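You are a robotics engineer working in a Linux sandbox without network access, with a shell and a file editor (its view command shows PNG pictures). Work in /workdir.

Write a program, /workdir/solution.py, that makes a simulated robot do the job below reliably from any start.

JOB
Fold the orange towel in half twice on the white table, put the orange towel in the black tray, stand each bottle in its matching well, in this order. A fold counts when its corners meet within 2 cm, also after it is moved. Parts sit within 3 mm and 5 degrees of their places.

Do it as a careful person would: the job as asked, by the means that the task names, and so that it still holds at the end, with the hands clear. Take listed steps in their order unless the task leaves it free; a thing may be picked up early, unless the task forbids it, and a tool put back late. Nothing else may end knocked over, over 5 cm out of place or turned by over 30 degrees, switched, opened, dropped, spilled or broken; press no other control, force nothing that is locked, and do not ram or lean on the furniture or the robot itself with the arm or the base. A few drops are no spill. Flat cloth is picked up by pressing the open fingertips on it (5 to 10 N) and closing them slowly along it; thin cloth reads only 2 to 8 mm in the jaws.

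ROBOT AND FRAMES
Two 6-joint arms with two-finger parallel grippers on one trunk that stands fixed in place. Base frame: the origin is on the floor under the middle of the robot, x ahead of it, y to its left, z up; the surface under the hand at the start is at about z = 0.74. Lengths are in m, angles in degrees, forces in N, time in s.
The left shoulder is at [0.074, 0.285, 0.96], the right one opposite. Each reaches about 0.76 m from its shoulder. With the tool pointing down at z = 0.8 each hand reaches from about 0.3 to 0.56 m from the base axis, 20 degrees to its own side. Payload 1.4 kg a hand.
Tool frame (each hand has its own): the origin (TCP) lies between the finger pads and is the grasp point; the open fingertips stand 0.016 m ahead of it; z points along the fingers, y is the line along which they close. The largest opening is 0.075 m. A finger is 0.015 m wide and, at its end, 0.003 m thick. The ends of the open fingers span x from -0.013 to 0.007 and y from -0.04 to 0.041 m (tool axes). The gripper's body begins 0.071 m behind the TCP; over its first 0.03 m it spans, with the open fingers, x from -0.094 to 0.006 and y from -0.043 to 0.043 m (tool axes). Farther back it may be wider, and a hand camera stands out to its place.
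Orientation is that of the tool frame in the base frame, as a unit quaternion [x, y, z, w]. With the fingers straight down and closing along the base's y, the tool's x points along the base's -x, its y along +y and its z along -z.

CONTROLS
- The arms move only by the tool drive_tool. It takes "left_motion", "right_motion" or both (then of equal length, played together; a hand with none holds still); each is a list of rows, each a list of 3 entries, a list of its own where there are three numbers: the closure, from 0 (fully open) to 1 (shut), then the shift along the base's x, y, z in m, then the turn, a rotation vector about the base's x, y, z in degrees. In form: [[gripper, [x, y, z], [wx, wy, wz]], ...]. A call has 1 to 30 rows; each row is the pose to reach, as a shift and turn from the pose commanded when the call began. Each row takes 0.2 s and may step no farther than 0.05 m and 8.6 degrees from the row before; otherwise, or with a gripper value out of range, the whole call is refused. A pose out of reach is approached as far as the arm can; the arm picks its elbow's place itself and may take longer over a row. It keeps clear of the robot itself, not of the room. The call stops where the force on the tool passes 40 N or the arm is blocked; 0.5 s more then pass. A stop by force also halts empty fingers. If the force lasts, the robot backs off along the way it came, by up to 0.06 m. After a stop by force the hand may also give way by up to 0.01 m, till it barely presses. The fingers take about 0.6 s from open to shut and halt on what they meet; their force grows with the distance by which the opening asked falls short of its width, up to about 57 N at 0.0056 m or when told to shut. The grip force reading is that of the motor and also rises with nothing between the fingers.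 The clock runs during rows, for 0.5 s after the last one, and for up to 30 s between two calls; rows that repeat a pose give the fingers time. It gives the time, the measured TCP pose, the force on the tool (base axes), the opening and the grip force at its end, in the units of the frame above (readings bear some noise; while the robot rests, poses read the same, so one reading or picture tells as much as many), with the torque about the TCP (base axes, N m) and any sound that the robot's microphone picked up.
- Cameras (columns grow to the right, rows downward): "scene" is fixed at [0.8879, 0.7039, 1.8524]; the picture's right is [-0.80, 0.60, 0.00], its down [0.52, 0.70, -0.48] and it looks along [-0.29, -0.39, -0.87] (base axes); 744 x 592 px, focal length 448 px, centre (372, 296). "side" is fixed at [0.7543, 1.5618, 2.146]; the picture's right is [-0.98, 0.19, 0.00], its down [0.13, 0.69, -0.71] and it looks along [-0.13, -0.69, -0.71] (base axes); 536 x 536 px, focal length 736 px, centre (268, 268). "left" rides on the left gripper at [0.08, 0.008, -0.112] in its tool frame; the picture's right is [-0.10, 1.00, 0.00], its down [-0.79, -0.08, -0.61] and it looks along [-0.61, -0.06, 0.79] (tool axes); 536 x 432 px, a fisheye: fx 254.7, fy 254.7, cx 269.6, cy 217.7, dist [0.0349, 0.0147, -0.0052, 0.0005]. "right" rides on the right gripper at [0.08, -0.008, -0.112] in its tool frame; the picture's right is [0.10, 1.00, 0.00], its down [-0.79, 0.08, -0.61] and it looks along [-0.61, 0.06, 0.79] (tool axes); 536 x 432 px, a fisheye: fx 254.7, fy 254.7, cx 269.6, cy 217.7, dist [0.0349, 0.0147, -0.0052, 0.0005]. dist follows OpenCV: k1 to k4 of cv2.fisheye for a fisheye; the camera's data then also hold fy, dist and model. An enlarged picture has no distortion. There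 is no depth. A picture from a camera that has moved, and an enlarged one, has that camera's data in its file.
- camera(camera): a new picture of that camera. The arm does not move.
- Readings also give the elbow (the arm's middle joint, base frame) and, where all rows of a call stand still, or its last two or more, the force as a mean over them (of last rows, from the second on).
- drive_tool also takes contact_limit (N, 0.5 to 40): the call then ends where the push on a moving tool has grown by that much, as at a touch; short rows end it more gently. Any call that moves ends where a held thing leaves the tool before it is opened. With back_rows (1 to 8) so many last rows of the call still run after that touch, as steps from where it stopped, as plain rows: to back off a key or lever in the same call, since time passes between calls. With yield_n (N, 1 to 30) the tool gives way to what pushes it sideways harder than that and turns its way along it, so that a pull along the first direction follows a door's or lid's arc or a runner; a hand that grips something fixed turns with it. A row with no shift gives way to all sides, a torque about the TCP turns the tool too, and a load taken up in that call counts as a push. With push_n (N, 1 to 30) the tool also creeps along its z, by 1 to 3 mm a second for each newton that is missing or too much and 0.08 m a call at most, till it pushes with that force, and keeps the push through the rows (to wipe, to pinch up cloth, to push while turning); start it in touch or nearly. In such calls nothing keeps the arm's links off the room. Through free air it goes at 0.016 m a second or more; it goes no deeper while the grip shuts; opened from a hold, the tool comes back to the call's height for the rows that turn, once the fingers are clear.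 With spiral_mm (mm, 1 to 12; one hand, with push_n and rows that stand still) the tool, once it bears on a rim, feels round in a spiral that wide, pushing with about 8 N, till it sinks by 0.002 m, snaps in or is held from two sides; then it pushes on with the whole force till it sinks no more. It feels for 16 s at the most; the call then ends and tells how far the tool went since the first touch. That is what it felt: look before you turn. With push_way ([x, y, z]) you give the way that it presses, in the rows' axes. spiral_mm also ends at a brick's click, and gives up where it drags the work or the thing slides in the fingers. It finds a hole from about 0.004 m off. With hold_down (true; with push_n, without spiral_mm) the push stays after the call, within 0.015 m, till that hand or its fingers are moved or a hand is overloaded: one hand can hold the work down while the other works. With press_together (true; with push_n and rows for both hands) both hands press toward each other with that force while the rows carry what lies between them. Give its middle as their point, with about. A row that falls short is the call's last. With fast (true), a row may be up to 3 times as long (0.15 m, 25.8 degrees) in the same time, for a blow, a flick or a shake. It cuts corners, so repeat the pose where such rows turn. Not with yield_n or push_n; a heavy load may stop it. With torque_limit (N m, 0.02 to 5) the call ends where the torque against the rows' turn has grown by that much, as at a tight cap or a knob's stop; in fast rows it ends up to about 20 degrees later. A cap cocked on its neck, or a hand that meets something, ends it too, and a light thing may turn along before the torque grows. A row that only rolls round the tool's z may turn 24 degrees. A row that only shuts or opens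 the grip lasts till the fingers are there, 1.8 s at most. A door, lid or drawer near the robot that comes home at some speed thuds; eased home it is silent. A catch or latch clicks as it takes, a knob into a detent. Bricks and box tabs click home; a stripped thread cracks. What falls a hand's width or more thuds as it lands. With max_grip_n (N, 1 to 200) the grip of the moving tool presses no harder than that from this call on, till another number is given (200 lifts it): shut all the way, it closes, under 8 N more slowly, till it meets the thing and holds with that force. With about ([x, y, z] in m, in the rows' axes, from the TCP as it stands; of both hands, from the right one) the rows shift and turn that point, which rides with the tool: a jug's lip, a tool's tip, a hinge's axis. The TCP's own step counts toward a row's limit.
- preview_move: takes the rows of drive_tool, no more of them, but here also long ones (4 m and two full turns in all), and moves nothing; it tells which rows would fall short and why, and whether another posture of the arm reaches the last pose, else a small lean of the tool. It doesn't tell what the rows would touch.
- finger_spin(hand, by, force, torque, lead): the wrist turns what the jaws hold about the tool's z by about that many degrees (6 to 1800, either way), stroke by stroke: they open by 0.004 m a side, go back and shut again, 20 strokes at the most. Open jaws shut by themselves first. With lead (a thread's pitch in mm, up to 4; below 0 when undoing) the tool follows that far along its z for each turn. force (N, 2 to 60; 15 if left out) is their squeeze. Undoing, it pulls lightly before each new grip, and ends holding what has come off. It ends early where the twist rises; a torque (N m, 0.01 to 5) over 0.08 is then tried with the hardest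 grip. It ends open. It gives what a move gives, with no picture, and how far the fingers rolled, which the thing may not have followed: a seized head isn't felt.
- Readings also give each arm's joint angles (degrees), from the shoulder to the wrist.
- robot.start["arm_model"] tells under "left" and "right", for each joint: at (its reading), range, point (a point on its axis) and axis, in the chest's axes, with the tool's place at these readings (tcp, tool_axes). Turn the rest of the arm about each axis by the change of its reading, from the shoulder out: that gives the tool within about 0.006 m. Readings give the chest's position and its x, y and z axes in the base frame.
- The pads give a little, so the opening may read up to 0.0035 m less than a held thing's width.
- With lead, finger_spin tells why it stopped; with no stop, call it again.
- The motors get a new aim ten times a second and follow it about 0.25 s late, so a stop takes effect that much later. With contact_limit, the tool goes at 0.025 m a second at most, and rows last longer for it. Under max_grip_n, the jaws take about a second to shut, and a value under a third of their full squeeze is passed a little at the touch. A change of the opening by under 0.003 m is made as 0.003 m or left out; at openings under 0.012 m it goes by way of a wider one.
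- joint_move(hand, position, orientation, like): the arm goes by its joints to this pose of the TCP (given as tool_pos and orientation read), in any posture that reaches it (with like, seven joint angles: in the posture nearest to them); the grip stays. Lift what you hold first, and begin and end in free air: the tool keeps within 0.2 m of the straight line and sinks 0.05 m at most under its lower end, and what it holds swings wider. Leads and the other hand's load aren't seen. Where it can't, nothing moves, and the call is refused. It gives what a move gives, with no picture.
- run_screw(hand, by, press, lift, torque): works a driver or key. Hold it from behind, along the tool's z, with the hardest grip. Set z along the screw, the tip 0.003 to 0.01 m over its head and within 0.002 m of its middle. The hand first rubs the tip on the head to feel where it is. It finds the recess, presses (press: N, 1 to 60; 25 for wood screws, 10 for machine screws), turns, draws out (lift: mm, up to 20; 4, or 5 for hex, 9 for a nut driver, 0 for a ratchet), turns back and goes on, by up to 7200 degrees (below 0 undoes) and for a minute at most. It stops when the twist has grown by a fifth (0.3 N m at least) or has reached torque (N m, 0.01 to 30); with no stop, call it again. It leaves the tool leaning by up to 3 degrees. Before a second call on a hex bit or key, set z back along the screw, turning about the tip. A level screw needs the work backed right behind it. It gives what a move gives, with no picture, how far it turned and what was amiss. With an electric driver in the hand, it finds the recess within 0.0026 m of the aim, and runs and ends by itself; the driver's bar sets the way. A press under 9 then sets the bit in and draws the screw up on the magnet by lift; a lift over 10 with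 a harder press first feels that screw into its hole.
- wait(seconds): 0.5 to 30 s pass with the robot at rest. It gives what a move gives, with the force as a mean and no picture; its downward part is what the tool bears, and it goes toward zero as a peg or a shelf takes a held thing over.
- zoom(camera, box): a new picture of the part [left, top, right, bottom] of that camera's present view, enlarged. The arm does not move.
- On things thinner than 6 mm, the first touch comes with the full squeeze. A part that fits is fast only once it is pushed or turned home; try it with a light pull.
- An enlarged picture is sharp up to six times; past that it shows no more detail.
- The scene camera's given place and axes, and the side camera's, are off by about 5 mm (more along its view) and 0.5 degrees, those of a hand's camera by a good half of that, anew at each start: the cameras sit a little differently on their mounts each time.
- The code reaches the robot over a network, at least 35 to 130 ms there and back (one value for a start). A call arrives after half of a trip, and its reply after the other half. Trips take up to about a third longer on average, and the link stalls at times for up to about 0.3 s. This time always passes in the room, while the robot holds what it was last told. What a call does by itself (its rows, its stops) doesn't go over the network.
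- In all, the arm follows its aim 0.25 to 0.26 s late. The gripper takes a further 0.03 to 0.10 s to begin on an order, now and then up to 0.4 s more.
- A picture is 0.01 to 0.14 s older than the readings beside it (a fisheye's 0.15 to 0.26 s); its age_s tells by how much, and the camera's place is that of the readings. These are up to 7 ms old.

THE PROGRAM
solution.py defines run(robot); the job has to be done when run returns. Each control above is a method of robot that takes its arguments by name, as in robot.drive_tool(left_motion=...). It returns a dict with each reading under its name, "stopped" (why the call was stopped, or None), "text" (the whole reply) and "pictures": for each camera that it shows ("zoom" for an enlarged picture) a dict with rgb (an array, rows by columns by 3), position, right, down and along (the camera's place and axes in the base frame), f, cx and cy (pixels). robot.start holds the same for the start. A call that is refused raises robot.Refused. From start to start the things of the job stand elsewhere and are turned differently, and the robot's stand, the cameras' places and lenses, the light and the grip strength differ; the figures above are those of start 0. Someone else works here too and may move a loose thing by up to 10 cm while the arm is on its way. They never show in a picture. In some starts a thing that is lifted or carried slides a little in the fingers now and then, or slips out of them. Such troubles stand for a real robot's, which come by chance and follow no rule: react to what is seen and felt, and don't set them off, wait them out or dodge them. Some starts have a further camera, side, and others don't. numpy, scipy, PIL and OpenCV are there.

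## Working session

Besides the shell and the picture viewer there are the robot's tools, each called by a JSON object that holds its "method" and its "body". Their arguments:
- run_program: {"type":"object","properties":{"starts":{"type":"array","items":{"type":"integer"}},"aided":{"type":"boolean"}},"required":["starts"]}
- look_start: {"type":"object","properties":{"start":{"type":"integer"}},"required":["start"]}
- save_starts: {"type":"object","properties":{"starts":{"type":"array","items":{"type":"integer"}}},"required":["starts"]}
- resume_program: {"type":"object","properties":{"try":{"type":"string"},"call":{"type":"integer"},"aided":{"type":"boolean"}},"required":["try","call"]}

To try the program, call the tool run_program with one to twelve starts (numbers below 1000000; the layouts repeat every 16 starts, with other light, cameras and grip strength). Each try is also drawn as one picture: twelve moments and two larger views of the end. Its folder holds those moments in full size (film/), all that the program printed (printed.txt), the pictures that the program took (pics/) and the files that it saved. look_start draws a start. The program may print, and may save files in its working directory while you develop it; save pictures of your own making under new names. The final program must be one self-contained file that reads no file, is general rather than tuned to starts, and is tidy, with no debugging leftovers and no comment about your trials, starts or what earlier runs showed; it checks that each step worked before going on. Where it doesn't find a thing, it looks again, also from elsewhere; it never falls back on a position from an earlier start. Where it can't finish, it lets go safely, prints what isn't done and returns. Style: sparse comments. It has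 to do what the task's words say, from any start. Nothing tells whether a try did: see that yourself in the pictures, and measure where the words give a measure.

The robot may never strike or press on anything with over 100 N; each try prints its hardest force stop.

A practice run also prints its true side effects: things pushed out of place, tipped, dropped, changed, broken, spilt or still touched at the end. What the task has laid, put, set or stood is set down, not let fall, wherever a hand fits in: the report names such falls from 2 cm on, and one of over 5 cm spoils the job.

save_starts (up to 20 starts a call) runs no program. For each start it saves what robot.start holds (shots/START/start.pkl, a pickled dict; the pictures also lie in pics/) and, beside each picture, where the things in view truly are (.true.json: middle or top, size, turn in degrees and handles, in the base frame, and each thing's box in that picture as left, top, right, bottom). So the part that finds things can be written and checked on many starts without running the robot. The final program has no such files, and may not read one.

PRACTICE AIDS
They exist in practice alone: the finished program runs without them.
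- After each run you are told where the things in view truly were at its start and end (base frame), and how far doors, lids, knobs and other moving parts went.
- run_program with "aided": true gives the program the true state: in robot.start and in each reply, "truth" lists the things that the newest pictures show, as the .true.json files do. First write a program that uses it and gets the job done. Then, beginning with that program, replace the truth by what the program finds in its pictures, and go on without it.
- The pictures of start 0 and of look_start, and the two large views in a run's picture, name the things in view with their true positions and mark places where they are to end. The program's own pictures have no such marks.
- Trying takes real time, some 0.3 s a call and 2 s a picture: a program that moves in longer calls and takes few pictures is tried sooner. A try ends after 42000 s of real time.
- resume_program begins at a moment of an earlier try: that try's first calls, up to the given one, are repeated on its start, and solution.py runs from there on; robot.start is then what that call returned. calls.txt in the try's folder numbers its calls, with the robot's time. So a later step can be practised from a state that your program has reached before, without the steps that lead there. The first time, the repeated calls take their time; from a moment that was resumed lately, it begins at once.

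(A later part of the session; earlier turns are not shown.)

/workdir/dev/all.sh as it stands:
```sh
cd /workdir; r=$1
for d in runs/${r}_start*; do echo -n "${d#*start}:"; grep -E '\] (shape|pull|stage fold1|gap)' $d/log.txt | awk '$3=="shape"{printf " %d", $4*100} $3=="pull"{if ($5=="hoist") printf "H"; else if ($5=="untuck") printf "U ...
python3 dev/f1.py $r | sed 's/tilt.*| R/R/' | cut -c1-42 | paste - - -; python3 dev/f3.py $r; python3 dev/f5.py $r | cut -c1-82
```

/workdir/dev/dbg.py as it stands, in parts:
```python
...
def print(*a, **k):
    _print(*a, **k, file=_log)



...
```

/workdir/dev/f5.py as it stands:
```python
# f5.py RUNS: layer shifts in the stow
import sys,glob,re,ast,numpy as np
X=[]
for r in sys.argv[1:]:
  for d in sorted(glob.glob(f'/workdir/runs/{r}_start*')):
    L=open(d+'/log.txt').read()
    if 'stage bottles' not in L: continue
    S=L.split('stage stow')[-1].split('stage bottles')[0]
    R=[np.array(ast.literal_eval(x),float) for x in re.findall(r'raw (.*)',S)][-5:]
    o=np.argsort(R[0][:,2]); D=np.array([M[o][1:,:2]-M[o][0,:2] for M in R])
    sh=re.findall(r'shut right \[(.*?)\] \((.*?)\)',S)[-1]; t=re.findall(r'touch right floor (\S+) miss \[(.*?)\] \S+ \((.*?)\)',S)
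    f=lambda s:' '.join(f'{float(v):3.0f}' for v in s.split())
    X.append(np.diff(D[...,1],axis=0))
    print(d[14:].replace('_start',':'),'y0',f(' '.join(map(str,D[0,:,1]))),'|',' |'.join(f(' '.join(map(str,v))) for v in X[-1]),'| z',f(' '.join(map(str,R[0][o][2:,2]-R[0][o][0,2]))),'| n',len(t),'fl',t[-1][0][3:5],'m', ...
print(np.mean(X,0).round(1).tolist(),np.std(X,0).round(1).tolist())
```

{"method": "run_program", "body": {"starts": [240,241,242,243,245,246,248,251,253,254,255,259], "aided": true}}

```text
start 240: the program ran to its end; ended at 551 s after 345 calls; force stops 0; side effects: none; picture: runs/172_start240/film.png
truly, at the start (base frame, m): orange towel middle [0.423, 0.229, 0.76], its own corners [[0.398, 0.278, 0.743], [0.293, 0.218, 0.743], [0.557, 0.095, 0.746], [0.434, 0.325, 0.747]], 35% lying open; white table top [0.55, 0.065, 0.74], turned -90.0 degrees; black tray top [0.37, -0.158, 0.744], turned -90.0 degrees; glaze bottle middle [0.266, -0.332, 0.795], turned 4.0 degrees; polish bottle middle [0.383, -0.345, 0.795], turned -53.0 degrees; sealant bottle middle [0.661, -0.224, 0.79], turned -32.0 degrees; compound bottle middle [0.274, -0.435, 0.79], turned 103.0 degrees; wax bottle middle [0.682, -0.352, 0.785], turned -171.0 degrees; black tray middle [0.37, -0.125, 0.755], turned -90.0 degrees; timing belt middle [0.43, -0.785, 0.751], turned 0.0 degrees
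truly, at the end (base frame, m): orange towel middle [0.366, -0.16, 0.757], its own corners [[0.26, -0.086, 0.748], [0.3, -0.062, 0.759], [0.304, -0.064, 0.751], [0.3, -0.073, 0.747]], 28% lying open; white table top [0.55, 0.065, 0.74], turned -90.0 degrees; black tray top [0.37, -0.158, 0.744], turned -90.0 degrees; glaze bottle middle [0.266, -0.332, 0.795], turned 4.0 degrees; polish bottle middle [0.383, -0.345, 0.795], turned -53.0 degrees; sealant bottle middle [0.661, -0.224, 0.79], turned -32.0 degrees; compound bottle middle [0.274, -0.435, 0.79], turned 103.0 degrees; wax bottle middle [0.682, -0.352, 0.785], turned -171.0 degrees; black tray middle [0.37, -0.125, 0.755], turned -90.0 degrees

start 241: the program ran to its end; ended at 1009 s after 700 calls; force stops 0; side effects: pk towel is still touched; picture: runs/172_start241/film.png
truly, at the start (base frame, m): orange towel middle [0.506, 0.284, 0.761], its own corners [[0.497, 0.341, 0.743], [0.38, 0.297, 0.743], [0.609, 0.182, 0.745], [0.541, 0.387, 0.744]], 31% lying open; white table top [0.6, 0.065, 0.74], turned -90.0 degrees; black tray top [0.42, -0.158, 0.744], turned -90.0 degrees; glaze bottle middle [0.331, -0.355, 0.795], turned 174.0 degrees; polish bottle middle [0.449, -0.423, 0.795], turned 26.0 degrees; sealant bottle middle [0.375, -0.418, 0.79], turned -113.0 degrees; compound bottle middle [0.449, -0.331, 0.79], turned 153.0 degrees; wax bottle middle [0.698, -0.322, 0.785], turned 121.0 degrees; black tray middle [0.42, -0.125, 0.755], turned -90.0 degrees
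truly, at the end (base frame, m): orange towel middle [0.499, 0.376, 0.751], its own corners [[0.539, 0.409, 0.756], [0.377, 0.162, 0.743], [0.438, 0.422, 0.743], [0.634, 0.551, 0.758]], 46% lying open; white table top [0.6, 0.065, 0.74], turned -90.0 degrees; black tray top [0.42, -0.158, 0.744], turned -90.0 degrees; glaze bottle middle [0.331, -0.355, 0.795], turned 174.0 degrees; polish bottle middle [0.449, -0.423, 0.795], turned 26.0 degrees; sealant bottle middle [0.375, -0.418, 0.79], turned -113.0 degrees; compound bottle middle [0.449, -0.331, 0.79], turned 153.0 degrees; wax bottle middle [0.698, -0.322, 0.785], turned 121.0 degrees; black tray middle [0.42, -0.125, 0.755], turned -90.0 degrees

start 242: the program ran to its end; ended at 1046 s after 696 calls; force stops 0; side effects: none; picture: runs/172_start242/film.png
truly, at the start (base frame, m): orange towel middle [0.401, 0.299, 0.761], its own corners [[0.381, 0.376, 0.743], [0.305, 0.28, 0.743], [0.555, 0.202, 0.746], [0.42, 0.399, 0.753]], 31% lying open; white table top [0.5, 0.165, 0.74], turned -90.0 degrees; black tray top [0.32, -0.058, 0.744], turned -90.0 degrees; glaze bottle middle [0.23, -0.24, 0.795], turned -153.0 degrees; polish bottle middle [0.319, -0.304, 0.795], turned 35.0 degrees; sealant bottle middle [0.592, -0.2, 0.79], turned -62.0 degrees; compound bottle middle [0.459, -0.337, 0.79], turned 74.0 degrees; wax bottle middle [0.611, -0.043, 0.785], turned -3.0 degrees; black tray middle [0.32, -0.025, 0.755], turned -90.0 degrees; timing belt middle [0.38, -0.685, 0.751], turned 0.0 degrees; brown kit box lid flap middle [0.335, -0.791, 0.741], turned to 0.0 degrees (shut 90.0, open 0.0)
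truly, at the end (base frame, m): orange towel middle [0.309, -0.058, 0.758], its own corners [[0.241, 0.025, 0.753], [0.242, 0.024, 0.747], [0.188, -0.005, 0.747], [0.232, 0.029, 0.765]], 29% lying open; white table top [0.5, 0.165, 0.74], turned -90.0 degrees; black tray top [0.32, -0.058, 0.744], turned -90.0 degrees; glaze bottle middle [0.23, -0.24, 0.795], turned -153.0 degrees; polish bottle middle [0.319, -0.304, 0.795], turned 35.0 degrees; sealant bottle middle [0.592, -0.2, 0.79], turned -62.0 degrees; compound bottle middle [0.459, -0.337, 0.79], turned 74.0 degrees; wax bottle middle [0.611, -0.043, 0.785], turned -3.0 degrees; timing belt middle [0.38, -0.685, 0.751], turned 0.0 degrees; brown kit box lid flap middle [0.335, -0.791, 0.741], turned to 0.0 degrees (shut 90.0, open 0.0)
truly, parts that move: brown kit box lid flap turns from 90 (shut) to 0 (open) degrees: 0 at the start, 0 to 0 on the way, 0 at the end

start 243: the program ran to its end; ended at 530 s after 323 calls; force stops 0; side effects: none; picture: runs/172_start243/film.png
truly, at the start (base frame, m): orange towel middle [0.486, 0.254, 0.76], its own corners [[0.396, 0.308, 0.743], [0.38, 0.19, 0.743], [0.67, 0.215, 0.745], [0.472, 0.356, 0.745]], 33% lying open; white table top [0.6, 0.065, 0.74], turned -90.0 degrees; black tray top [0.42, -0.158, 0.744], turned -90.0 degrees; glaze bottle middle [0.506, -0.456, 0.795], turned -60.0 degrees; polish bottle middle [0.4, -0.483, 0.795], turned 138.0 degrees; sealant bottle middle [0.682, -0.286, 0.79], turned 160.0 degrees; compound bottle middle [0.368, -0.352, 0.79], turned 158.0 degrees; wax bottle middle [0.59, -0.333, 0.785], turned 37.0 degrees; black tray middle [0.42, -0.125, 0.755], turned -90.0 degrees
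truly, at the end (base frame, m): orange towel middle [0.409, -0.154, 0.757], its own corners [[0.33, -0.064, 0.762], [0.33, -0.066, 0.756], [0.329, -0.07, 0.75], [0.324, -0.081, 0.764]], 25% lying open; white table top [0.6, 0.065, 0.74], turned -90.0 degrees; black tray top [0.42, -0.158, 0.744], turned -90.0 degrees; glaze bottle middle [0.506, -0.456, 0.795], turned -60.0 degrees; polish bottle middle [0.4, -0.483, 0.795], turned 138.0 degrees; sealant bottle middle [0.682, -0.286, 0.79], turned 160.0 degrees; compound bottle middle [0.368, -0.352, 0.79], turned 158.0 degrees; wax bottle middle [0.59, -0.333, 0.785], turned 37.0 degrees; black tray middle [0.42, -0.125, 0.755], turned -90.0 degrees

start 245: the program ran to its end; ended at 440 s after 285 calls; force stops 0; side effects: none; picture: runs/172_start245/film.png
truly, at the start (base frame, m): orange towel middle [0.368, 0.237, 0.761], its own corners [[0.336, 0.307, 0.743], [0.251, 0.215, 0.743], [0.524, 0.147, 0.746], [0.394, 0.35, 0.746]], 30% lying open; white table top [0.5, 0.015, 0.74], turned -90.0 degrees; black tray top [0.32, -0.208, 0.744], turned -90.0 degrees; glaze bottle middle [0.296, -0.411, 0.795], turned -22.0 degrees; polish bottle middle [0.202, -0.495, 0.795], turned -43.0 degrees; sealant bottle middle [0.614, -0.326, 0.79], turned 104.0 degrees; compound bottle middle [0.535, -0.356, 0.79], turned 24.0 degrees; wax bottle middle [0.464, -0.414, 0.785], turned -93.0 degrees; black tray middle [0.32, -0.175, 0.755], turned -90.0 degrees
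truly, at the end (base frame, m): orange towel middle [0.328, -0.199, 0.756], its own corners [[0.256, -0.099, 0.757], [0.253, -0.101, 0.751], [0.25, -0.112, 0.747], [0.262, -0.11, 0.77]], 26% lying open; white table top [0.5, 0.015, 0.74], turned -90.0 degrees; black tray top [0.32, -0.208, 0.744], turned -90.0 degrees; glaze bottle middle [0.296, -0.411, 0.795], turned -22.0 degrees; polish bottle middle [0.202, -0.495, 0.795], turned -43.0 degrees; sealant bottle middle [0.614, -0.326, 0.79], turned 104.0 degrees; compound bottle middle [0.535, -0.356, 0.79], turned 24.0 degrees; wax bottle middle [0.464, -0.414, 0.785], turned -93.0 degrees; black tray middle [0.32, -0.175, 0.755], turned -90.0 degrees

start 246: the program ran to its end; ended at 445 s after 292 calls; force stops 0; side effects: none; picture: runs/172_start246/film.png
truly, at the start (base frame, m): orange towel middle [0.469, 0.289, 0.76], its own corners [[0.447, 0.352, 0.743], [0.341, 0.279, 0.743], [0.599, 0.153, 0.746], [0.488, 0.399, 0.746]], 35% lying open; white table top [0.6, 0.065, 0.74], turned -90.0 degrees; black tray top [0.42, -0.158, 0.744], turned -90.0 degrees; glaze bottle middle [0.252, -0.382, 0.795], turned -143.0 degrees; polish bottle middle [0.349, -0.343, 0.795], turned -166.0 degrees; sealant bottle middle [0.665, -0.273, 0.79], turned 138.0 degrees; compound bottle middle [0.419, -0.407, 0.79], turned -111.0 degrees; wax bottle middle [0.562, -0.37, 0.785], turned 127.0 degrees; black tray middle [0.42, -0.125, 0.755], turned -90.0 degrees
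truly, at the end (base frame, m): orange towel middle [0.426, -0.155, 0.757], its own corners [[0.349, -0.058, 0.761], [0.351, -0.062, 0.754], [0.356, -0.063, 0.748], [0.348, -0.07, 0.768]], 26% lying open; white table top [0.6, 0.065, 0.74], turned -90.0 degrees; black tray top [0.42, -0.158, 0.744], turned -90.0 degrees; glaze bottle middle [0.252, -0.382, 0.795], turned -143.0 degrees; polish bottle middle [0.349, -0.343, 0.795], turned -166.0 degrees; sealant bottle middle [0.665, -0.273, 0.79], turned 138.0 degrees; compound bottle middle [0.419, -0.407, 0.79], turned -111.0 degrees; wax bottle middle [0.562, -0.37, 0.785], turned 127.0 degrees; black tray middle [0.42, -0.125, 0.755], turned -90.0 degrees

start 248: the program ran to its end; ended at 520 s after 351 calls; force stops 1, the hardest at 40 N; side effects: none; picture: runs/172_start248/film.png
truly, at the start (base frame, m): orange towel middle [0.514, 0.331, 0.757], its own corners [[0.42, 0.381, 0.743], [0.425, 0.267, 0.743], [0.696, 0.282, 0.746], [0.507, 0.446, 0.744]], 37% lying open; white table top [0.6, 0.165, 0.74], turned -90.0 degrees; black tray top [0.42, -0.058, 0.744], turned -90.0 degrees; glaze bottle middle [0.317, -0.303, 0.795], turned -42.0 degrees; polish bottle middle [0.559, -0.305, 0.795], turned 73.0 degrees; sealant bottle middle [0.497, -0.231, 0.79], turned 166.0 degrees; compound bottle middle [0.666, -0.306, 0.79], turned -68.0 degrees; wax bottle middle [0.35, -0.231, 0.785], turned 157.0 degrees; black tray middle [0.42, -0.025, 0.755], turned -90.0 degrees; timing belt middle [0.48, -0.685, 0.751], turned 0.0 degrees; brown kit box lid flap middle [0.435, -0.791, 0.741], turned to 0.0 degrees (shut 90.0, open 0.0); brown kit box left lid wing middle [0.324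, -0.893, 0.741], turned to 0.0 degrees (shut 90.0, open 0.0); brown kit box lid middle [0.435, -0.897, 0.741], turned to 0.0 degrees (shut 90.0, open 0.0)
truly, at the end (base frame, m): orange towel middle [0.405, -0.043, 0.756], its own corners [[0.324, 0.042, 0.752], [0.322, 0.037, 0.747], [0.321, 0.036, 0.766], [0.318, 0.043, 0.758]], 27% lying open; white table top [0.6, 0.165, 0.74], turned -90.0 degrees; black tray top [0.42, -0.058, 0.744], turned -90.0 degrees; glaze bottle middle [0.317, -0.303, 0.795], turned -42.0 degrees; polish bottle middle [0.559, -0.305, 0.795], turned 73.0 degrees; sealant bottle middle [0.497, -0.231, 0.79], turned 166.0 degrees; compound bottle middle [0.666, -0.306, 0.79], turned -68.0 degrees; wax bottle middle [0.35, -0.231, 0.785], turned 157.0 degrees; timing belt middle [0.48, -0.685, 0.751], turned 0.0 degrees
truly, parts that move: brown kit box lid flap turns from 90 (shut) to 0 (open) degrees: 0 at the start, 0 to 0 on the way, 0 at the end; brown kit box left lid wing turns from 90 (shut) to 0 (open) degrees: 0 at the start, 0 to 0 on the way, 0 at the end; brown kit box lid turns from 90 (shut) to 0 (open) degrees: 0 at the start, 0 to 0 on the way, 0 at the end

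start 251: the program ran to its end; ended at 731 s after 462 calls; force stops 0; side effects: none; picture: runs/172_start251/film.png
truly, at the start (base frame, m): orange towel middle [0.482, 0.33, 0.759], its own corners [[0.441, 0.406, 0.744], [0.368, 0.296, 0.743], [0.646, 0.242, 0.745], [0.479, 0.433, 0.747]], 32% lying open; white table top [0.65, 0.115, 0.74], turned -90.0 degrees; black tray top [0.47, -0.108, 0.744], turned -90.0 degrees; glaze bottle middle [0.496, -0.403, 0.795], turned -163.0 degrees; polish bottle middle [0.49, -0.294, 0.795], turned -110.0 degrees; sealant bottle middle [0.338, -0.301, 0.79], turned 148.0 degrees; compound bottle middle [0.413, -0.314, 0.79], turned 54.0 degrees; wax bottle middle [0.42, -0.432, 0.785], turned 91.0 degrees; black tray middle [0.47, -0.075, 0.755], turned -90.0 degrees; timing belt middle [0.53, -0.735, 0.751], turned 0.0 degrees
truly, at the end (base frame, m): orange towel middle [0.465, -0.109, 0.757], its own corners [[0.36, -0.044, 0.747], [0.391, -0.014, 0.757], [0.388, -0.031, 0.753], [0.385, -0.032, 0.747]], 28% lying open; white table top [0.65, 0.115, 0.74], turned -90.0 degrees; black tray top [0.47, -0.108, 0.744], turned -90.0 degrees; glaze bottle middle [0.496, -0.403, 0.795], turned -163.0 degrees; polish bottle middle [0.49, -0.294, 0.795], turned -110.0 degrees; sealant bottle middle [0.338, -0.301, 0.79], turned 148.0 degrees; compound bottle middle [0.413, -0.314, 0.79], turned 54.0 degrees; wax bottle middle [0.42, -0.432, 0.785], turned 91.0 degrees

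start 253: the program ran to its end; ended at 582 s after 361 calls; force stops 0; side effects: none; picture: runs/172_start253/film.png
truly, at the start (base frame, m): orange towel middle [0.463, 0.168, 0.761], its own corners [[0.446, 0.237, 0.743], [0.363, 0.152, 0.743], [0.596, 0.103, 0.743], [0.467, 0.261, 0.757]], 29% lying open; white table top [0.65, 0.015, 0.74], turned -90.0 degrees; black tray top [0.47, -0.208, 0.744], turned -90.0 degrees; glaze bottle middle [0.339, -0.383, 0.795], turned 102.0 degrees; polish bottle middle [0.507, -0.378, 0.795], turned -86.0 degrees; sealant bottle middle [0.317, -0.462, 0.79], turned 25.0 degrees; compound bottle middle [0.4, -0.479, 0.79], turned -57.0 degrees; wax bottle middle [0.639, -0.391, 0.785], turned -43.0 degrees; black tray middle [0.47, -0.175, 0.755], turned -90.0 degrees
truly, at the end (base frame, m): orange towel middle [0.483, -0.208, 0.756], its own corners [[0.413, -0.11, 0.747], [0.419, -0.115, 0.772], [0.417, -0.108, 0.761], [0.418, -0.108, 0.754]], 26% lying open; white table top [0.65, 0.015, 0.74], turned -90.0 degrees; black tray top [0.47, -0.208, 0.744], turned -90.0 degrees; glaze bottle middle [0.339, -0.383, 0.795], turned 102.0 degrees; polish bottle middle [0.507, -0.378, 0.795], turned -86.0 degrees; sealant bottle middle [0.317, -0.462, 0.79], turned 25.0 degrees; compound bottle middle [0.4, -0.479, 0.79], turned -57.0 degrees; wax bottle middle [0.639, -0.391, 0.785], turned -43.0 degrees; black tray middle [0.47, -0.175, 0.755], turned -90.0 degrees

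start 254: the program ran to its end; ended at 604 s after 395 calls; force stops 0; side effects: none; picture: runs/172_start254/film.png
truly, at the start (base frame, m): orange towel middle [0.505, 0.301, 0.761], its own corners [[0.462, 0.36, 0.743], [0.394, 0.252, 0.743], [0.676, 0.253, 0.745], [0.519, 0.42, 0.744]], 30% lying open; white table top [0.65, 0.115, 0.74], turned -90.0 degrees; black tray top [0.47, -0.108, 0.744], turned -90.0 degrees; glaze bottle middle [0.437, -0.388, 0.795], turned -154.0 degrees; polish bottle middle [0.514, -0.387, 0.795], turned -126.0 degrees; sealant bottle middle [0.534, -0.306, 0.79], turned -42.0 degrees; compound bottle middle [0.339, -0.334, 0.79], turned 60.0 degrees; wax bottle middle [0.788, -0.207, 0.785], turned 98.0 degrees; black tray middle [0.47, -0.075, 0.755], turned -90.0 degrees; timing belt middle [0.53, -0.735, 0.751], turned 0.0 degrees
truly, at the end (base frame, m): orange towel middle [0.468, -0.097, 0.757], its own corners [[0.392, 0.002, 0.751], [0.396, -0.016, 0.752], [0.396, -0.017, 0.747], [0.373, -0.007, 0.756]], 28% lying open; white table top [0.65, 0.115, 0.74], turned -90.0 degrees; black tray top [0.47, -0.108, 0.744], turned -90.0 degrees; glaze bottle middle [0.437, -0.388, 0.795], turned -154.0 degrees; polish bottle middle [0.514, -0.387, 0.795], turned -126.0 degrees; sealant bottle middle [0.534, -0.306, 0.79], turned -42.0 degrees; compound bottle middle [0.339, -0.334, 0.79], turned 60.0 degrees; wax bottle middle [0.788, -0.207, 0.785], turned 98.0 degrees

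start 255: the program ran to its end; ended at 470 s after 328 calls; force stops 0; side effects: none; picture: runs/172_start255/film.png
truly, at the start (base frame, m): orange towel middle [0.442, 0.337, 0.759], its own corners [[0.431, 0.39, 0.743], [0.325, 0.319, 0.743], [0.594, 0.226, 0.747], [0.461, 0.445, 0.745]], 34% lying open; white table top [0.55, 0.115, 0.74], turned -90.0 degrees; black tray top [0.37, -0.108, 0.744], turned -90.0 degrees; glaze bottle middle [0.284, -0.402, 0.795], turned 40.0 degrees; polish bottle middle [0.578, -0.117, 0.795], turned 149.0 degrees; sealant bottle middle [0.736, -0.26, 0.79], turned 174.0 degrees; compound bottle middle [0.405, -0.394, 0.79], turned 57.0 degrees; wax bottle middle [0.394, -0.316, 0.785], turned 118.0 degrees; black tray middle [0.37, -0.075, 0.755], turned -90.0 degrees
truly, at the end (base frame, m): orange towel middle [0.376, -0.112, 0.757], its own corners [[0.301, -0.018, 0.76], [0.305, -0.021, 0.754], [0.301, -0.022, 0.749], [0.285, -0.03, 0.763]], 27% lying open; white table top [0.55, 0.115, 0.74], turned -90.0 degrees; black tray top [0.37, -0.108, 0.744], turned -90.0 degrees; glaze bottle middle [0.284, -0.402, 0.795], turned 40.0 degrees; polish bottle middle [0.578, -0.117, 0.795], turned 149.0 degrees; sealant bottle middle [0.736, -0.26, 0.79], turned 174.0 degrees; compound bottle middle [0.405, -0.394, 0.79], turned 57.0 degrees; wax bottle middle [0.394, -0.316, 0.785], turned 118.0 degrees; timing belt middle [0.43, -0.735, 0.751], turned 0.0 degrees; black tray middle [0.37, -0.075, 0.755], turned -90.0 degrees

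start 259: the program ran to its end; ended at 475 s after 315 calls; force stops 0; side effects: none; picture: runs/172_start259/film.png
truly, at the start (base frame, m): orange towel middle [0.486, 0.254, 0.76], its own corners [[0.396, 0.308, 0.743], [0.38, 0.19, 0.743], [0.67, 0.215, 0.745], [0.472, 0.356, 0.745]], 33% lying open; white table top [0.6, 0.065, 0.74], turned -90.0 degrees; black tray top [0.42, -0.158, 0.744], turned -90.0 degrees; glaze bottle middle [0.506, -0.456, 0.795], turned -60.0 degrees; polish bottle middle [0.4, -0.483, 0.795], turned 138.0 degrees; sealant bottle middle [0.682, -0.286, 0.79], turned 160.0 degrees; compound bottle middle [0.368, -0.352, 0.79], turned 158.0 degrees; wax bottle middle [0.59, -0.333, 0.785], turned 37.0 degrees; black tray middle [0.42, -0.125, 0.755], turned -90.0 degrees
truly, at the end (base frame, m): orange towel middle [0.414, -0.153, 0.756], its own corners [[0.326, -0.074, 0.754], [0.327, -0.071, 0.747], [0.325, -0.078, 0.767], [0.324, -0.073, 0.76]], 25% lying open; white table top [0.6, 0.065, 0.74], turned -90.0 degrees; black tray top [0.42, -0.158, 0.744], turned -90.0 degrees; glaze bottle middle [0.506, -0.456, 0.795], turned -60.0 degrees; polish bottle middle [0.4, -0.483, 0.795], turned 138.0 degrees; sealant bottle middle [0.682, -0.286, 0.79], turned 160.0 degrees; compound bottle middle [0.368, -0.352, 0.79], turned 158.0 degrees; wax bottle middle [0.59, -0.333, 0.785], turned 37.0 degrees; black tray middle [0.42, -0.125, 0.755], turned -90.0 degrees
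```

```bash
cd /workdir; bash dev/all.sh 172 2>&1 | cut -c1-260 | head -60
```

```text
240: 33 69 76 81 84 94 FOLD [0. 0.] [ 0.  14.5] 51 49 [13.   8.5] [9. 0.] 27 26 [15.5  0. ] [0. 0.]
241: 31 61 70 71 85 82 88 87 81U 53 53 56 55 51 51 54 54 51 56 54H 34 33 33 32 35 54 58 58 57 59H 41 38 46 50
     [179 p36] setback the fingers did not catch the towel
     [283 p54] setback the fingers did not catch the towel
     [565 p100] setback the fingers did not catch the towel
     [700 p123] crash Traceback (most recent call last):
     AssertionError: too many calls
242: 29 56 58 89 89 89 89 87 87 88 88 80U 60 57 83 94 95 94 93 90 96 FOLD [0.5 0. ] [0.  9.5] 50 50 [17.5 12.5] [12.  0.] [10.5  0. ] 27 27 27 27 [23. 25.] [0. 0.]
243: 31 61 77 84 95 FOLD [1.5 0. ] [0. 9.] 51 48 [13.  0.] [0.5 0. ] 26 25 [11.5  4.5] [11.   0.5]
245: 29 57 70 93 FOLD [2. 0.] [ 1. 12.] 50 48 [6. 2.] 26 26 26 [9. 0.]
246: 33 77 93 92 FOLD [1. 0.] [0.  7.5] 50 48 [13.5  0. ] [0.5 0. ] 26 25 [11.5  0. ]
248: 37 61 70 85 96 91 94 FOLD [0.5 0. ] [ 1.  11.5] 51 49 [10.  6.] 27 26 [16.  0.] [6. 0.]
     [149 p31] call left  [ 0.3 -1.1 15.8] 0.4000 stopped in row 1 (left hand): the force on the tool passed its li
251: 31 58 85 90 90 90 71 62 95 FOLD [0. 0.] [0.  9.5] 51 48 [18.5 10. ] [20.  0.] [5. 0.] 26 26 [16.  0.] [21.5  0. ] [19.  0.] [2. 0.]
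253: 29 52 69 87 86 80 89 93 FOLD [0. 0.] [0.  9.5] 51 47 [7.  1.5] 26 25 25 [4. 7.]
254: 30 51 69 91 94 FOLD [0.5 0. ] [0. 2.] 52 48 [15.5  0. ] [20.  0.] [15.  0.] [14.5  0. ] [13.5  0. ] 27 27 [17.  0.] [8. 0.]
255: 31 75 88 94 94 FOLD [0.5 0. ] [0.5 6. ] 49 48 [14.  0.] [11.5  0. ] 27 26 [11.5  0. ]
259: 31 59 62 86 93 FOLD [0.5 0. ] [0. 9.] 49 48 [0.5 1. ] 25 25 [7. 0.]
172:240 R    0  -17   2  L   12  -17  11 z	172:242 R    0   -9   8  L   13  -15  10 z	172:243 R   -1   -7  12  L    0  -13  11 z
172:245 R   -2  -10  14  L    1  -13   7 z	172:246 R    6   -2  11  L    1   -7   7 z	172:248 R    1  -11   6  L   10  -16  11 z
172:251 R   -5   -6   3  L    8  -14  11 z	172:253 R   -2   -9  10  L    4  -14   9 z	172:254 R    1   -3  11  L    0   -5   8 z
172:255 R   -6   -5   6  L   -1  -10   8 z	172:259 R    1   -1   7  L    3  -15   5 z	
172:259   6 |   4, -1   6,  0   3, -2 | 186 188 0.93 ; 184 187 0.94 | end 7
172:243   9 |   7,  1   9,  2   7,  5 | 186 189 0.95 ; 180 190 0.94 | end 18
172:253  10 |  10, -2   7,  0   1, -4 | 185 189 0.95 ; 187 188 0.93 ; 187 187 0.93 | end 8
172:245  10 |  10,  0  10, -3   3, -6 | 185 192 0.96 ; 186 188 0.95 ; 188 189 0.95 | end 14
172:248  13 |  13, -2  10,  6   3, -2 | 187 194 0.96 ; 185 190 0.96 | end 8
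172:246  13 |   1,  8   5,  9   3, 13 | 185 190 0.95 ; 183 189 0.94 | end 12
172:251  17 |   6, -1  17, -3  11, -1 | 186 190 0.94 ; 184 188 0.96 | end 43
172:240  21 |  16, -4  21,  0  10, 16 | 192 197 0.92 ; 189 192 0.93 | end 49
172:242  22 |   7,  2  14,  6   1, 22 | 195 199 0.90 ; 192 199 0.90 ; 191 200 0.91 | end 61
172:254  27 |   1,  2  26,  6  16, 19 | 194 197 0.92 ; 196 196 0.90 | end 25
172:255  27 |   5, -4   8, -1  -5, 21 | 191 198 0.92 ; 186 195 0.93 | end 22
mean [ 7.3 -0.1 12.1  2.1  4.8  7.1] sd [ 4.4  3.2  6.4  3.9  5.5 10.5]
numpy/_core/fromnumeric.py:3860: RuntimeWarning: Mean of empty slice.
  return _methods._mean(a, axis=axis, dtype=dtype,
numpy/_core/_methods.py:144: RuntimeWarning: invalid value encountered in scalar divide
  ret = ret.dtype.type(ret / rcount)
numpy/_core/_methods.py:222: RuntimeWarning: Degrees of freedom <= 0 for slice
  ret = _var(a, axis=axis, dtype=dtype, out=out, ddof=ddof,
numpy/_core/_methods.py:180: RuntimeWarning: invalid value encountered in divide
  arrmean = um.true_divide(arrmean, div, out=arrmean,
numpy/_core/_methods.py:214: RuntimeWarning: invalid value encountered in scalar divide
  ret = ret.dtype.type(ret / rcount)
nan nan
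```

```bash
cd /workdir && for d in runs/172_start*; do echo "== ${d#*start}"; grep -v raw $d/log.txt | sed -n '/stage take2/,$p' | sed -n '/gap/,$p' | grep -E "gap|held|stage" | sed -E 's/^\[[0-9]+ (p[0-9]+)\]/\1/; s/\(ALL ([0-9]+) \([^)]*\)/\1/' | awk '/held/{printf "  w%s", $4; next} /stage/{printf " %s", $3; next} {printf "\n%s", $0} END{print ""}' | cut -c1-120; done
```

```text
== 240

p64 gap [13.   8.5] 20 ((16 0 2) (20 2 10) (9 -9 22)))  w0.0035
p67 gap [9. 0.] 21 ((16 -1 2) (21 4 10) (7 17 22))) stow  w0.0125 settle
p83 gap [15.5  0. ] 27 ((5 8 4) (0 11 11) (-19 -5 13)))  w0.0035
p86 gap [0. 0.] 49 ((4 9 4) (0 11 12) (-40 -13 1)))
== 241

== 242

p120 gap [17.5 12.5] 20 ((8 3 6) (14 8 17) (-1 -5 22)))  w0.0036
p123 gap [12.  0.] 18 ((8 4 6) (-2 18 14) (13 11 14)))  w[  w0.0043
p126 gap [10.5  0. ] 22 ((7 3 6) (-3 22 13) (12 9 18))) stow  w0.0115 settle
p146 gap [23. 25.] 34 ((-1 1 6) (-28 -20 14) (-8 5 19)))  w0.0034
p149 gap [0. 0.] 61 ((-1 1 6) (-54 -29 0) (-10 5 18)))
== 243

p59 gap [13.  0.] 14 ((7 1 6) (8 1 14) (-6 1 20)))  w0.0037
p62 gap [0.5 0. ] 9 ((7 1 6) (9 2 12) (7 5 21))) stow  w0.0093 settle
p78 gap [11.5  4.5] 12 ((1 3 6) (2 5 12) (4 -7 19)))  w0.0034
p81 gap [11.   0.5] 18 ((1 4 6) (1 6 12) (-5 -11 14)))
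== 245

p58 gap [6. 2.] 10 ((10 1 5) (10 -2 11) (4 -6 23))) stow  w0.0095 settle
p76 gap [9. 0.] 14 ((3 11 4) (6 13 10) (12 2 23)))
== 246

p58 gap [13.5  0. ] 15 ((0 8 6) (4 9 16) (-11 9 27)))  w0.0027
p61 gap [0.5 0. ] 13 ((0 8 6) (4 10 12) (2 13 20))) stow  w0.0093 settle
p76 gap [11.5  0. ] 12 ((-5 1 6) (-7 5 13) (-8 -7 20)))
== 248

p67 gap [10.  6.] 13 ((13 0 5) (9 7 9) (3 -2 21))) stow  w0.0081 settle
p83 gap [16.  0.] 16 ((2 5 5) (-5 5 10) (-1 -11 22)))  w0.0022
p86 gap [6. 0.] 8 ((2 5 5) (-4 6 11) (-1 -1 19)))
== 251

p75 gap [18.5 10. ] 22 ((6 -3 2) (18 -1 11) (1 -15 23)))  w0.0000
p77 gap [20.  0.] 21 ((6 0 4) (18 1 12) (2 -12 20)))  w0.0040
p80 gap [5. 0.] 17 ((6 1 4) (17 2 10) (11 2 22))) stow  w0.0097 settle
p96 gap [16.  0.] 18 ((1 1 5) (4 16 10) (-2 -1 20)))  w0.0036
p99 gap [21.5  0. ] 28 ((2 1 5) (4 17 9) (-14 -4 17)))  w0.0043
p102 gap [19.  0.] 35 ((2 2 5) (4 17 11) (-20 -8 3)))  w0.0072
p105 gap [2. 0.] 43 ((3 1 6) (6 18 10) (-25 -12 0)))
== 253

p69 gap [7.  1.5] 10 ((10 -1 6) (7 1 14) (1 -4 24))) stow  w0.0090 settle
p88 gap [4. 7.] 8 ((5 2 7) (4 2 14) (6 -5 25)))
== 254

p63 gap [15.5  0. ] 16 ((2 3 6) (7 3 11) (-8 8 23)))  w0.0041
p66 gap [20.  0.] 29 ((29 -1 3) (1 2 5) (6 15 16)))  w0.0057
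p69 gap [15.  0.] 23 ((-23 2 0) (-22 5 5) (-16 17 16)))  w0.0043
p72 gap [14.5  0. ] 27 ((26 7 2) (1 2 5) (9 16 15)))  w0.0042
p75 gap [13.5  0. ] 27 ((24 12 1) (1 2 5) (11 22 14))) stow  w0.0109 settle
p92 gap [17.  0.] 21 ((-4 18 5) (0 0 6) (-16 1 20)))  w0.0034
p95 gap [8. 0.] 25 ((-4 19 4) (0 1 5) (-23 10 9)))
== 255

p64 gap [14.  0.] 14 ((4 -5 2) (6 -2 8) (-6 5 19)))  w0.0030
p67 gap [11.5  0. ] 27 ((5 -4 3) (8 0 8) (-7 20 8))) stow  w0.0086 settle
p83 gap [11.5  0. ] 22 ((4 1 5) (-16 -8 14) (0 4 11)))
== 259

p64 gap [0.5 1. ] 6 ((4 0 6) (6 1 12) (3 -2 20))) stow  w0.0099 settle
p80 gap [7. 0.] 7 ((-1 -3 7) (-3 -2 13) (-2 -7 20)))
```

```bash
cd /workdir && grep -v raw runs/172_start248/log.txt | grep -B4 -A4 "passed its" | cut -c1-150; for s in 240 242 248 251; do grep -v raw runs/172_start$s/log.txt | sed -n '/stage fold1/,/stage fold_along/p' | grep -E "shut|held|call|tips|snap|edge" | cut -c1-120 | tail -11; echo; done
```

```text
[139 p29] shape 0.9143 0.0000 (((320 182) (663 150) (713 502) (358 513)) 0.9400)
[139 p29] pull 0.0000 NL [0.356  0.5126] 1.0000 [0.3042 0.5401]
[143 p30] hover left [-0.2 -0.8]
[147 p31] touch left floor 0.7440 miss [-1.4815  0.7098] False (-0.7000 -1.5000 7.5000)
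[149 p31] call left  [ 0.3 -1.1 15.8] 0.4000 stopped in row 1 (left hand): the force on the tool passed its limit at 40 N (the readings are from after
[150 p31] shut left [-0.1 -1.9 -0.4] (0.6000 0.1000 0.8000)
[151 p31] held left 0.0037
[158 p32] shape 0.9460 0.0000 (((300 201) (659 178) (653 536) (311 545)) 0.9800)
[158 p32] stage fold1
[152 p32] shut right [3.6 2.1 2.7] (-0.9000 -1.6000 4.3000)
[153 p32] held right 0.0044
[163 p34] shut left [7.9 0.8 1.8] (-2.0000 -0.3000 9.3000)
[164 p34] held left 0.0125
[165 p35] snap (591 40 745) (-296 53 32) (633 391 743) (-305 35 22)
[168 p36] snap (406 70 745) (-163 16 206) (415 421 743) (-171 8 196)
[173 p38] edge 0.3486 89.5823
[180 p40] tips (([-47.1   9.6  17.1] 0.0044 -18 4) ([-54.8 -28.4  15.1] 0.0110 -27 -1))
[181 p41] snap (413 71 745) (-49 -10 19) (409 424 743) (-49 -12 14)
[184 p42] snap (415 70 746) (0 -16 1) (407 425 743) (13 -18 12)

[470 p88] shut right [ 9.3 11.3  4.5] (0.3000 0.1000 3.5000)
[471 p88] held right 0.0048
[481 p90] shut left [9.4 1.4 2.5] (-1.7000 -0.8000 7.4000)
[482 p90] held left 0.0108
[483 p91] snap (671 177 743) (-302 13 30) (667 534 752) (-307 -12 9)
[486 p92] snap (415 176 743) (-159 23 210) (431 530 753) (-166 0 185)
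[491 p94] edge 0.3533 88.4292
[498 p96] tips (([-48.4  15.   15. ] 0.0048 -20 32) ([-54.6 -24.8  15.9] 0.0046 -25 -1))
[499 p97] snap (415 177 743) (-47 -2 18) (440 524 753) (-61 -3 5)
[502 p98] snap (411 173 743) (0 -8 9) (445 522 751) (13 -15 11)

[179 p36] shut right [ 8.9 10.   5. ] (1.5000 -0.1000 4.9000)
[180 p36] held right 0.0057
[190 p38] shut left [6.9 1.2 1.4] (-1.1000 -1.1000 8.6000)
[191 p38] held left 0.0117
[192 p39] snap (631 178 743) (-308 13 18) (631 536 749) (-307 -9 10)
[195 p40] snap (438 182 743) (-171 4 199) (436 534 749) (-168 -6 187)
[200 p42] edge 0.3499 90.4390
[207 p44] tips (([-48.6  11.6  17.2] 0.0053 -16 28) ([-52.  -26.9  13.2] 0.0110 -22 -1))
[208 p45] snap (442 183 743) (-54 -13 11) (432 535 750) (-49 -11 7)
[211 p46] snap (438 179 743) (-2 -12 9) (432 536 749) (10 -15 11)

[223 p43] shut right [2.  6.9 5.6] (-1.9000 -1.5000 2.7000)
[224 p43] held right 0.0054
[234 p45] shut left [ 9.5 -0.3  2.2] (-0.6000 -0.5000 6.0000)
[235 p45] held left 0.0047
[236 p46] snap (734 132 743) (-306 13 31) (727 491 743) (-306 -18 20)
[239 p47] snap (503 131 743) (-182 13 206) (499 486 743) (-174 -9 196)
[244 p49] edge 0.3517 92.2168
[251 p51] tips (([-49.3   8.3  14.4] 0.0050 -11 36) ([-52.  -31.   13.5] 0.0043 -15 -1))
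[252 p52] snap (510 132 743) (-52 -4 23) (493 489 743) (-48 -16 16)
[255 p53] snap (512 132 743) (-9 -5 2) (494 486 743) (6 -13 16)
```

```bash
cd /workdir && head -3 dev/pulls.py; grep -v raw runs/172_start241/log.txt | grep -E "shape|pull|setback" | head -24 | cut -c1-120
```

```text
# pulls.py BATCH [starts] : top-down tiles of every survey, with the pull chosen
exec(open('/workdir/dev/off.py').read())
N=int(os.environ.get('N',200)); COLS=int(os.environ.get('COLS',9))
[42 p13] shape 0.3174 0.0000 (((497 341) (380 297) (609 182) (541 387)) 0.3100)
[42 p13] pull 0.0000 L [0.4824 0.3893] 0.0000 [0.59   0.5965]
[57 p15] shape 0.6123 0.0000 (((609 557) (345 396) (579 158) (634 489)) 0.6400)
[57 p15] pull 0.0000 NR [0.5749 0.1609] 1.0000 [0.31   0.1115]
[75 p18] shape 0.7055 0.0000 (((634 475) (306 428) (330 130) (656 226)) 0.7200)
[75 p18] pull 0.0000 FL [0.6329 0.5016] 0.6362 [0.67   0.5765]
[98 p22] shape 0.7185 0.0000 (((673 523) (331 443) (378 161) (696 260)) 0.7400)
[98 p22] pull 0.0000 FR [0.6878 0.259 ] 1.0000 [0.697  0.0965]
[121 p26] shape 0.8515 0.0000 (((747 359) (412 470) (367 133) (705 81)) 0.8900)
[121 p26] pull 0.0000 NR [0.3659 0.1309] 1.0000 [0.315  0.0685]
[140 p29] shape 0.8283 0.0000 (((695 335) (357 413) (323 72) (654 53)) 0.8400)
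[140 p29] pull 0.0000 NL [0.354  0.4089] 1.0000 [0.302 0.441]
[158 p32] shape 0.8825 0.0000 (((642 353) (310 454) (292 110) (650 82)) 0.9000)
[158 p32] pull 0.0000 FL [0.6669 0.3822] 0.7172 [0.6968 0.4437]
[179 p36] setback the fingers did not catch the towel
[185 p37] shape 0.8716 0.0000 (((642 353) (310 454) (292 110) (650 82)) 0.9000)
[185 p37] pull 0.0000 FL [0.6622 0.3817] 0.5962 [0.695  0.4424]
[204 p40] shape 0.8188 0.0000 (((684 398) (359 474) (342 120) (697 159)) 0.8300)
[204 p40] pull 0.0000 FR [0.6872 0.1628] 1.0000 [0.7065 0.0726]
[204 p40] pull 0.0000 untuck [0.6692 0.3344] 0.0000 [0.7045 0.5124]
[221 p43] shape 0.5331 0.0000 (((675 385) (358 472) (461 138) (662 418)) 0.5200)
[221 p43] pull 0.0000 freed [0.6791 0.4079] 0.2418 [0.7045 0.5124]
[239 p46] shape 0.5327 0.0000 (((721 485) (383 465) (583 186) (707 508)) 0.5200)
[239 p46] pull 0.0000 NR [0.5823 0.1869] 1.0000 [0.31   0.1115]
```

```bash
cd /workdir && sed -n 3,40p dev/pulls.py | cut -c1-200; N=240 COLS=8 python3 dev/pulls.py 172 241 242; python3 -c "
import cv2; print(cv2.imread('/tmp/m.png').shape)"
```

```text
N=int(os.environ.get('N',200)); COLS=int(os.environ.get('COLS',9))
ds=sorted(glob.glob(f'/workdir/runs/{sys.argv[1]}_*'),key=lambda d:int(d.split('start')[-1]))
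if len(sys.argv)>2: ds=[d for d in ds if d.split('start')[-1] in sys.argv[2:]]
ims=[]
for d in ds:
    if not os.path.exists(d+'/marks.pkl'): continue
    row=[]; c=np.array([.46,.36]); H=.37
    px=lambda p:(((c+H-np.asarray(p))[...,::-1])/(2*H)*N).round().astype(np.int32)
    for pic,tag,m in pickle.load(open(d+'/marks.pkl','rb')):
        if tag=='shape':
            f=pics(d)[pic]
            v=load(f,'left'); t=np.linspace(H,-H,N)
            u=v.project(np.stack([c[0]+t[:,None]+0*t,c[1]+t[None]+0*t[:,None],np.full((N,N),.745)],-1)).astype(np.float32)
            im=cv2.remap(v.raw,u[...,0],u[...,1],cv2.INTER_LINEAR); row.append(im)
            for tip,out,clean,op in m[2]: cv2.circle(im,px(tip),3,(0,255,0) if clean>.3 else (255,0,255),-1)
            cv2.putText(im,d.split('start')[-1]+':'+str(pic),(2,12),0,.45,(0,0,255),1)
        else: cv2.arrowedLine(row[-1],px(m[1][0]),px(m[2]),(0,0,255),1)
    ims+=row+[row[0]*0]*(-len(row)%COLS if os.environ.get('ROWS') else 0)
save(ims,COLS)
(1920, 1920, 3)
```

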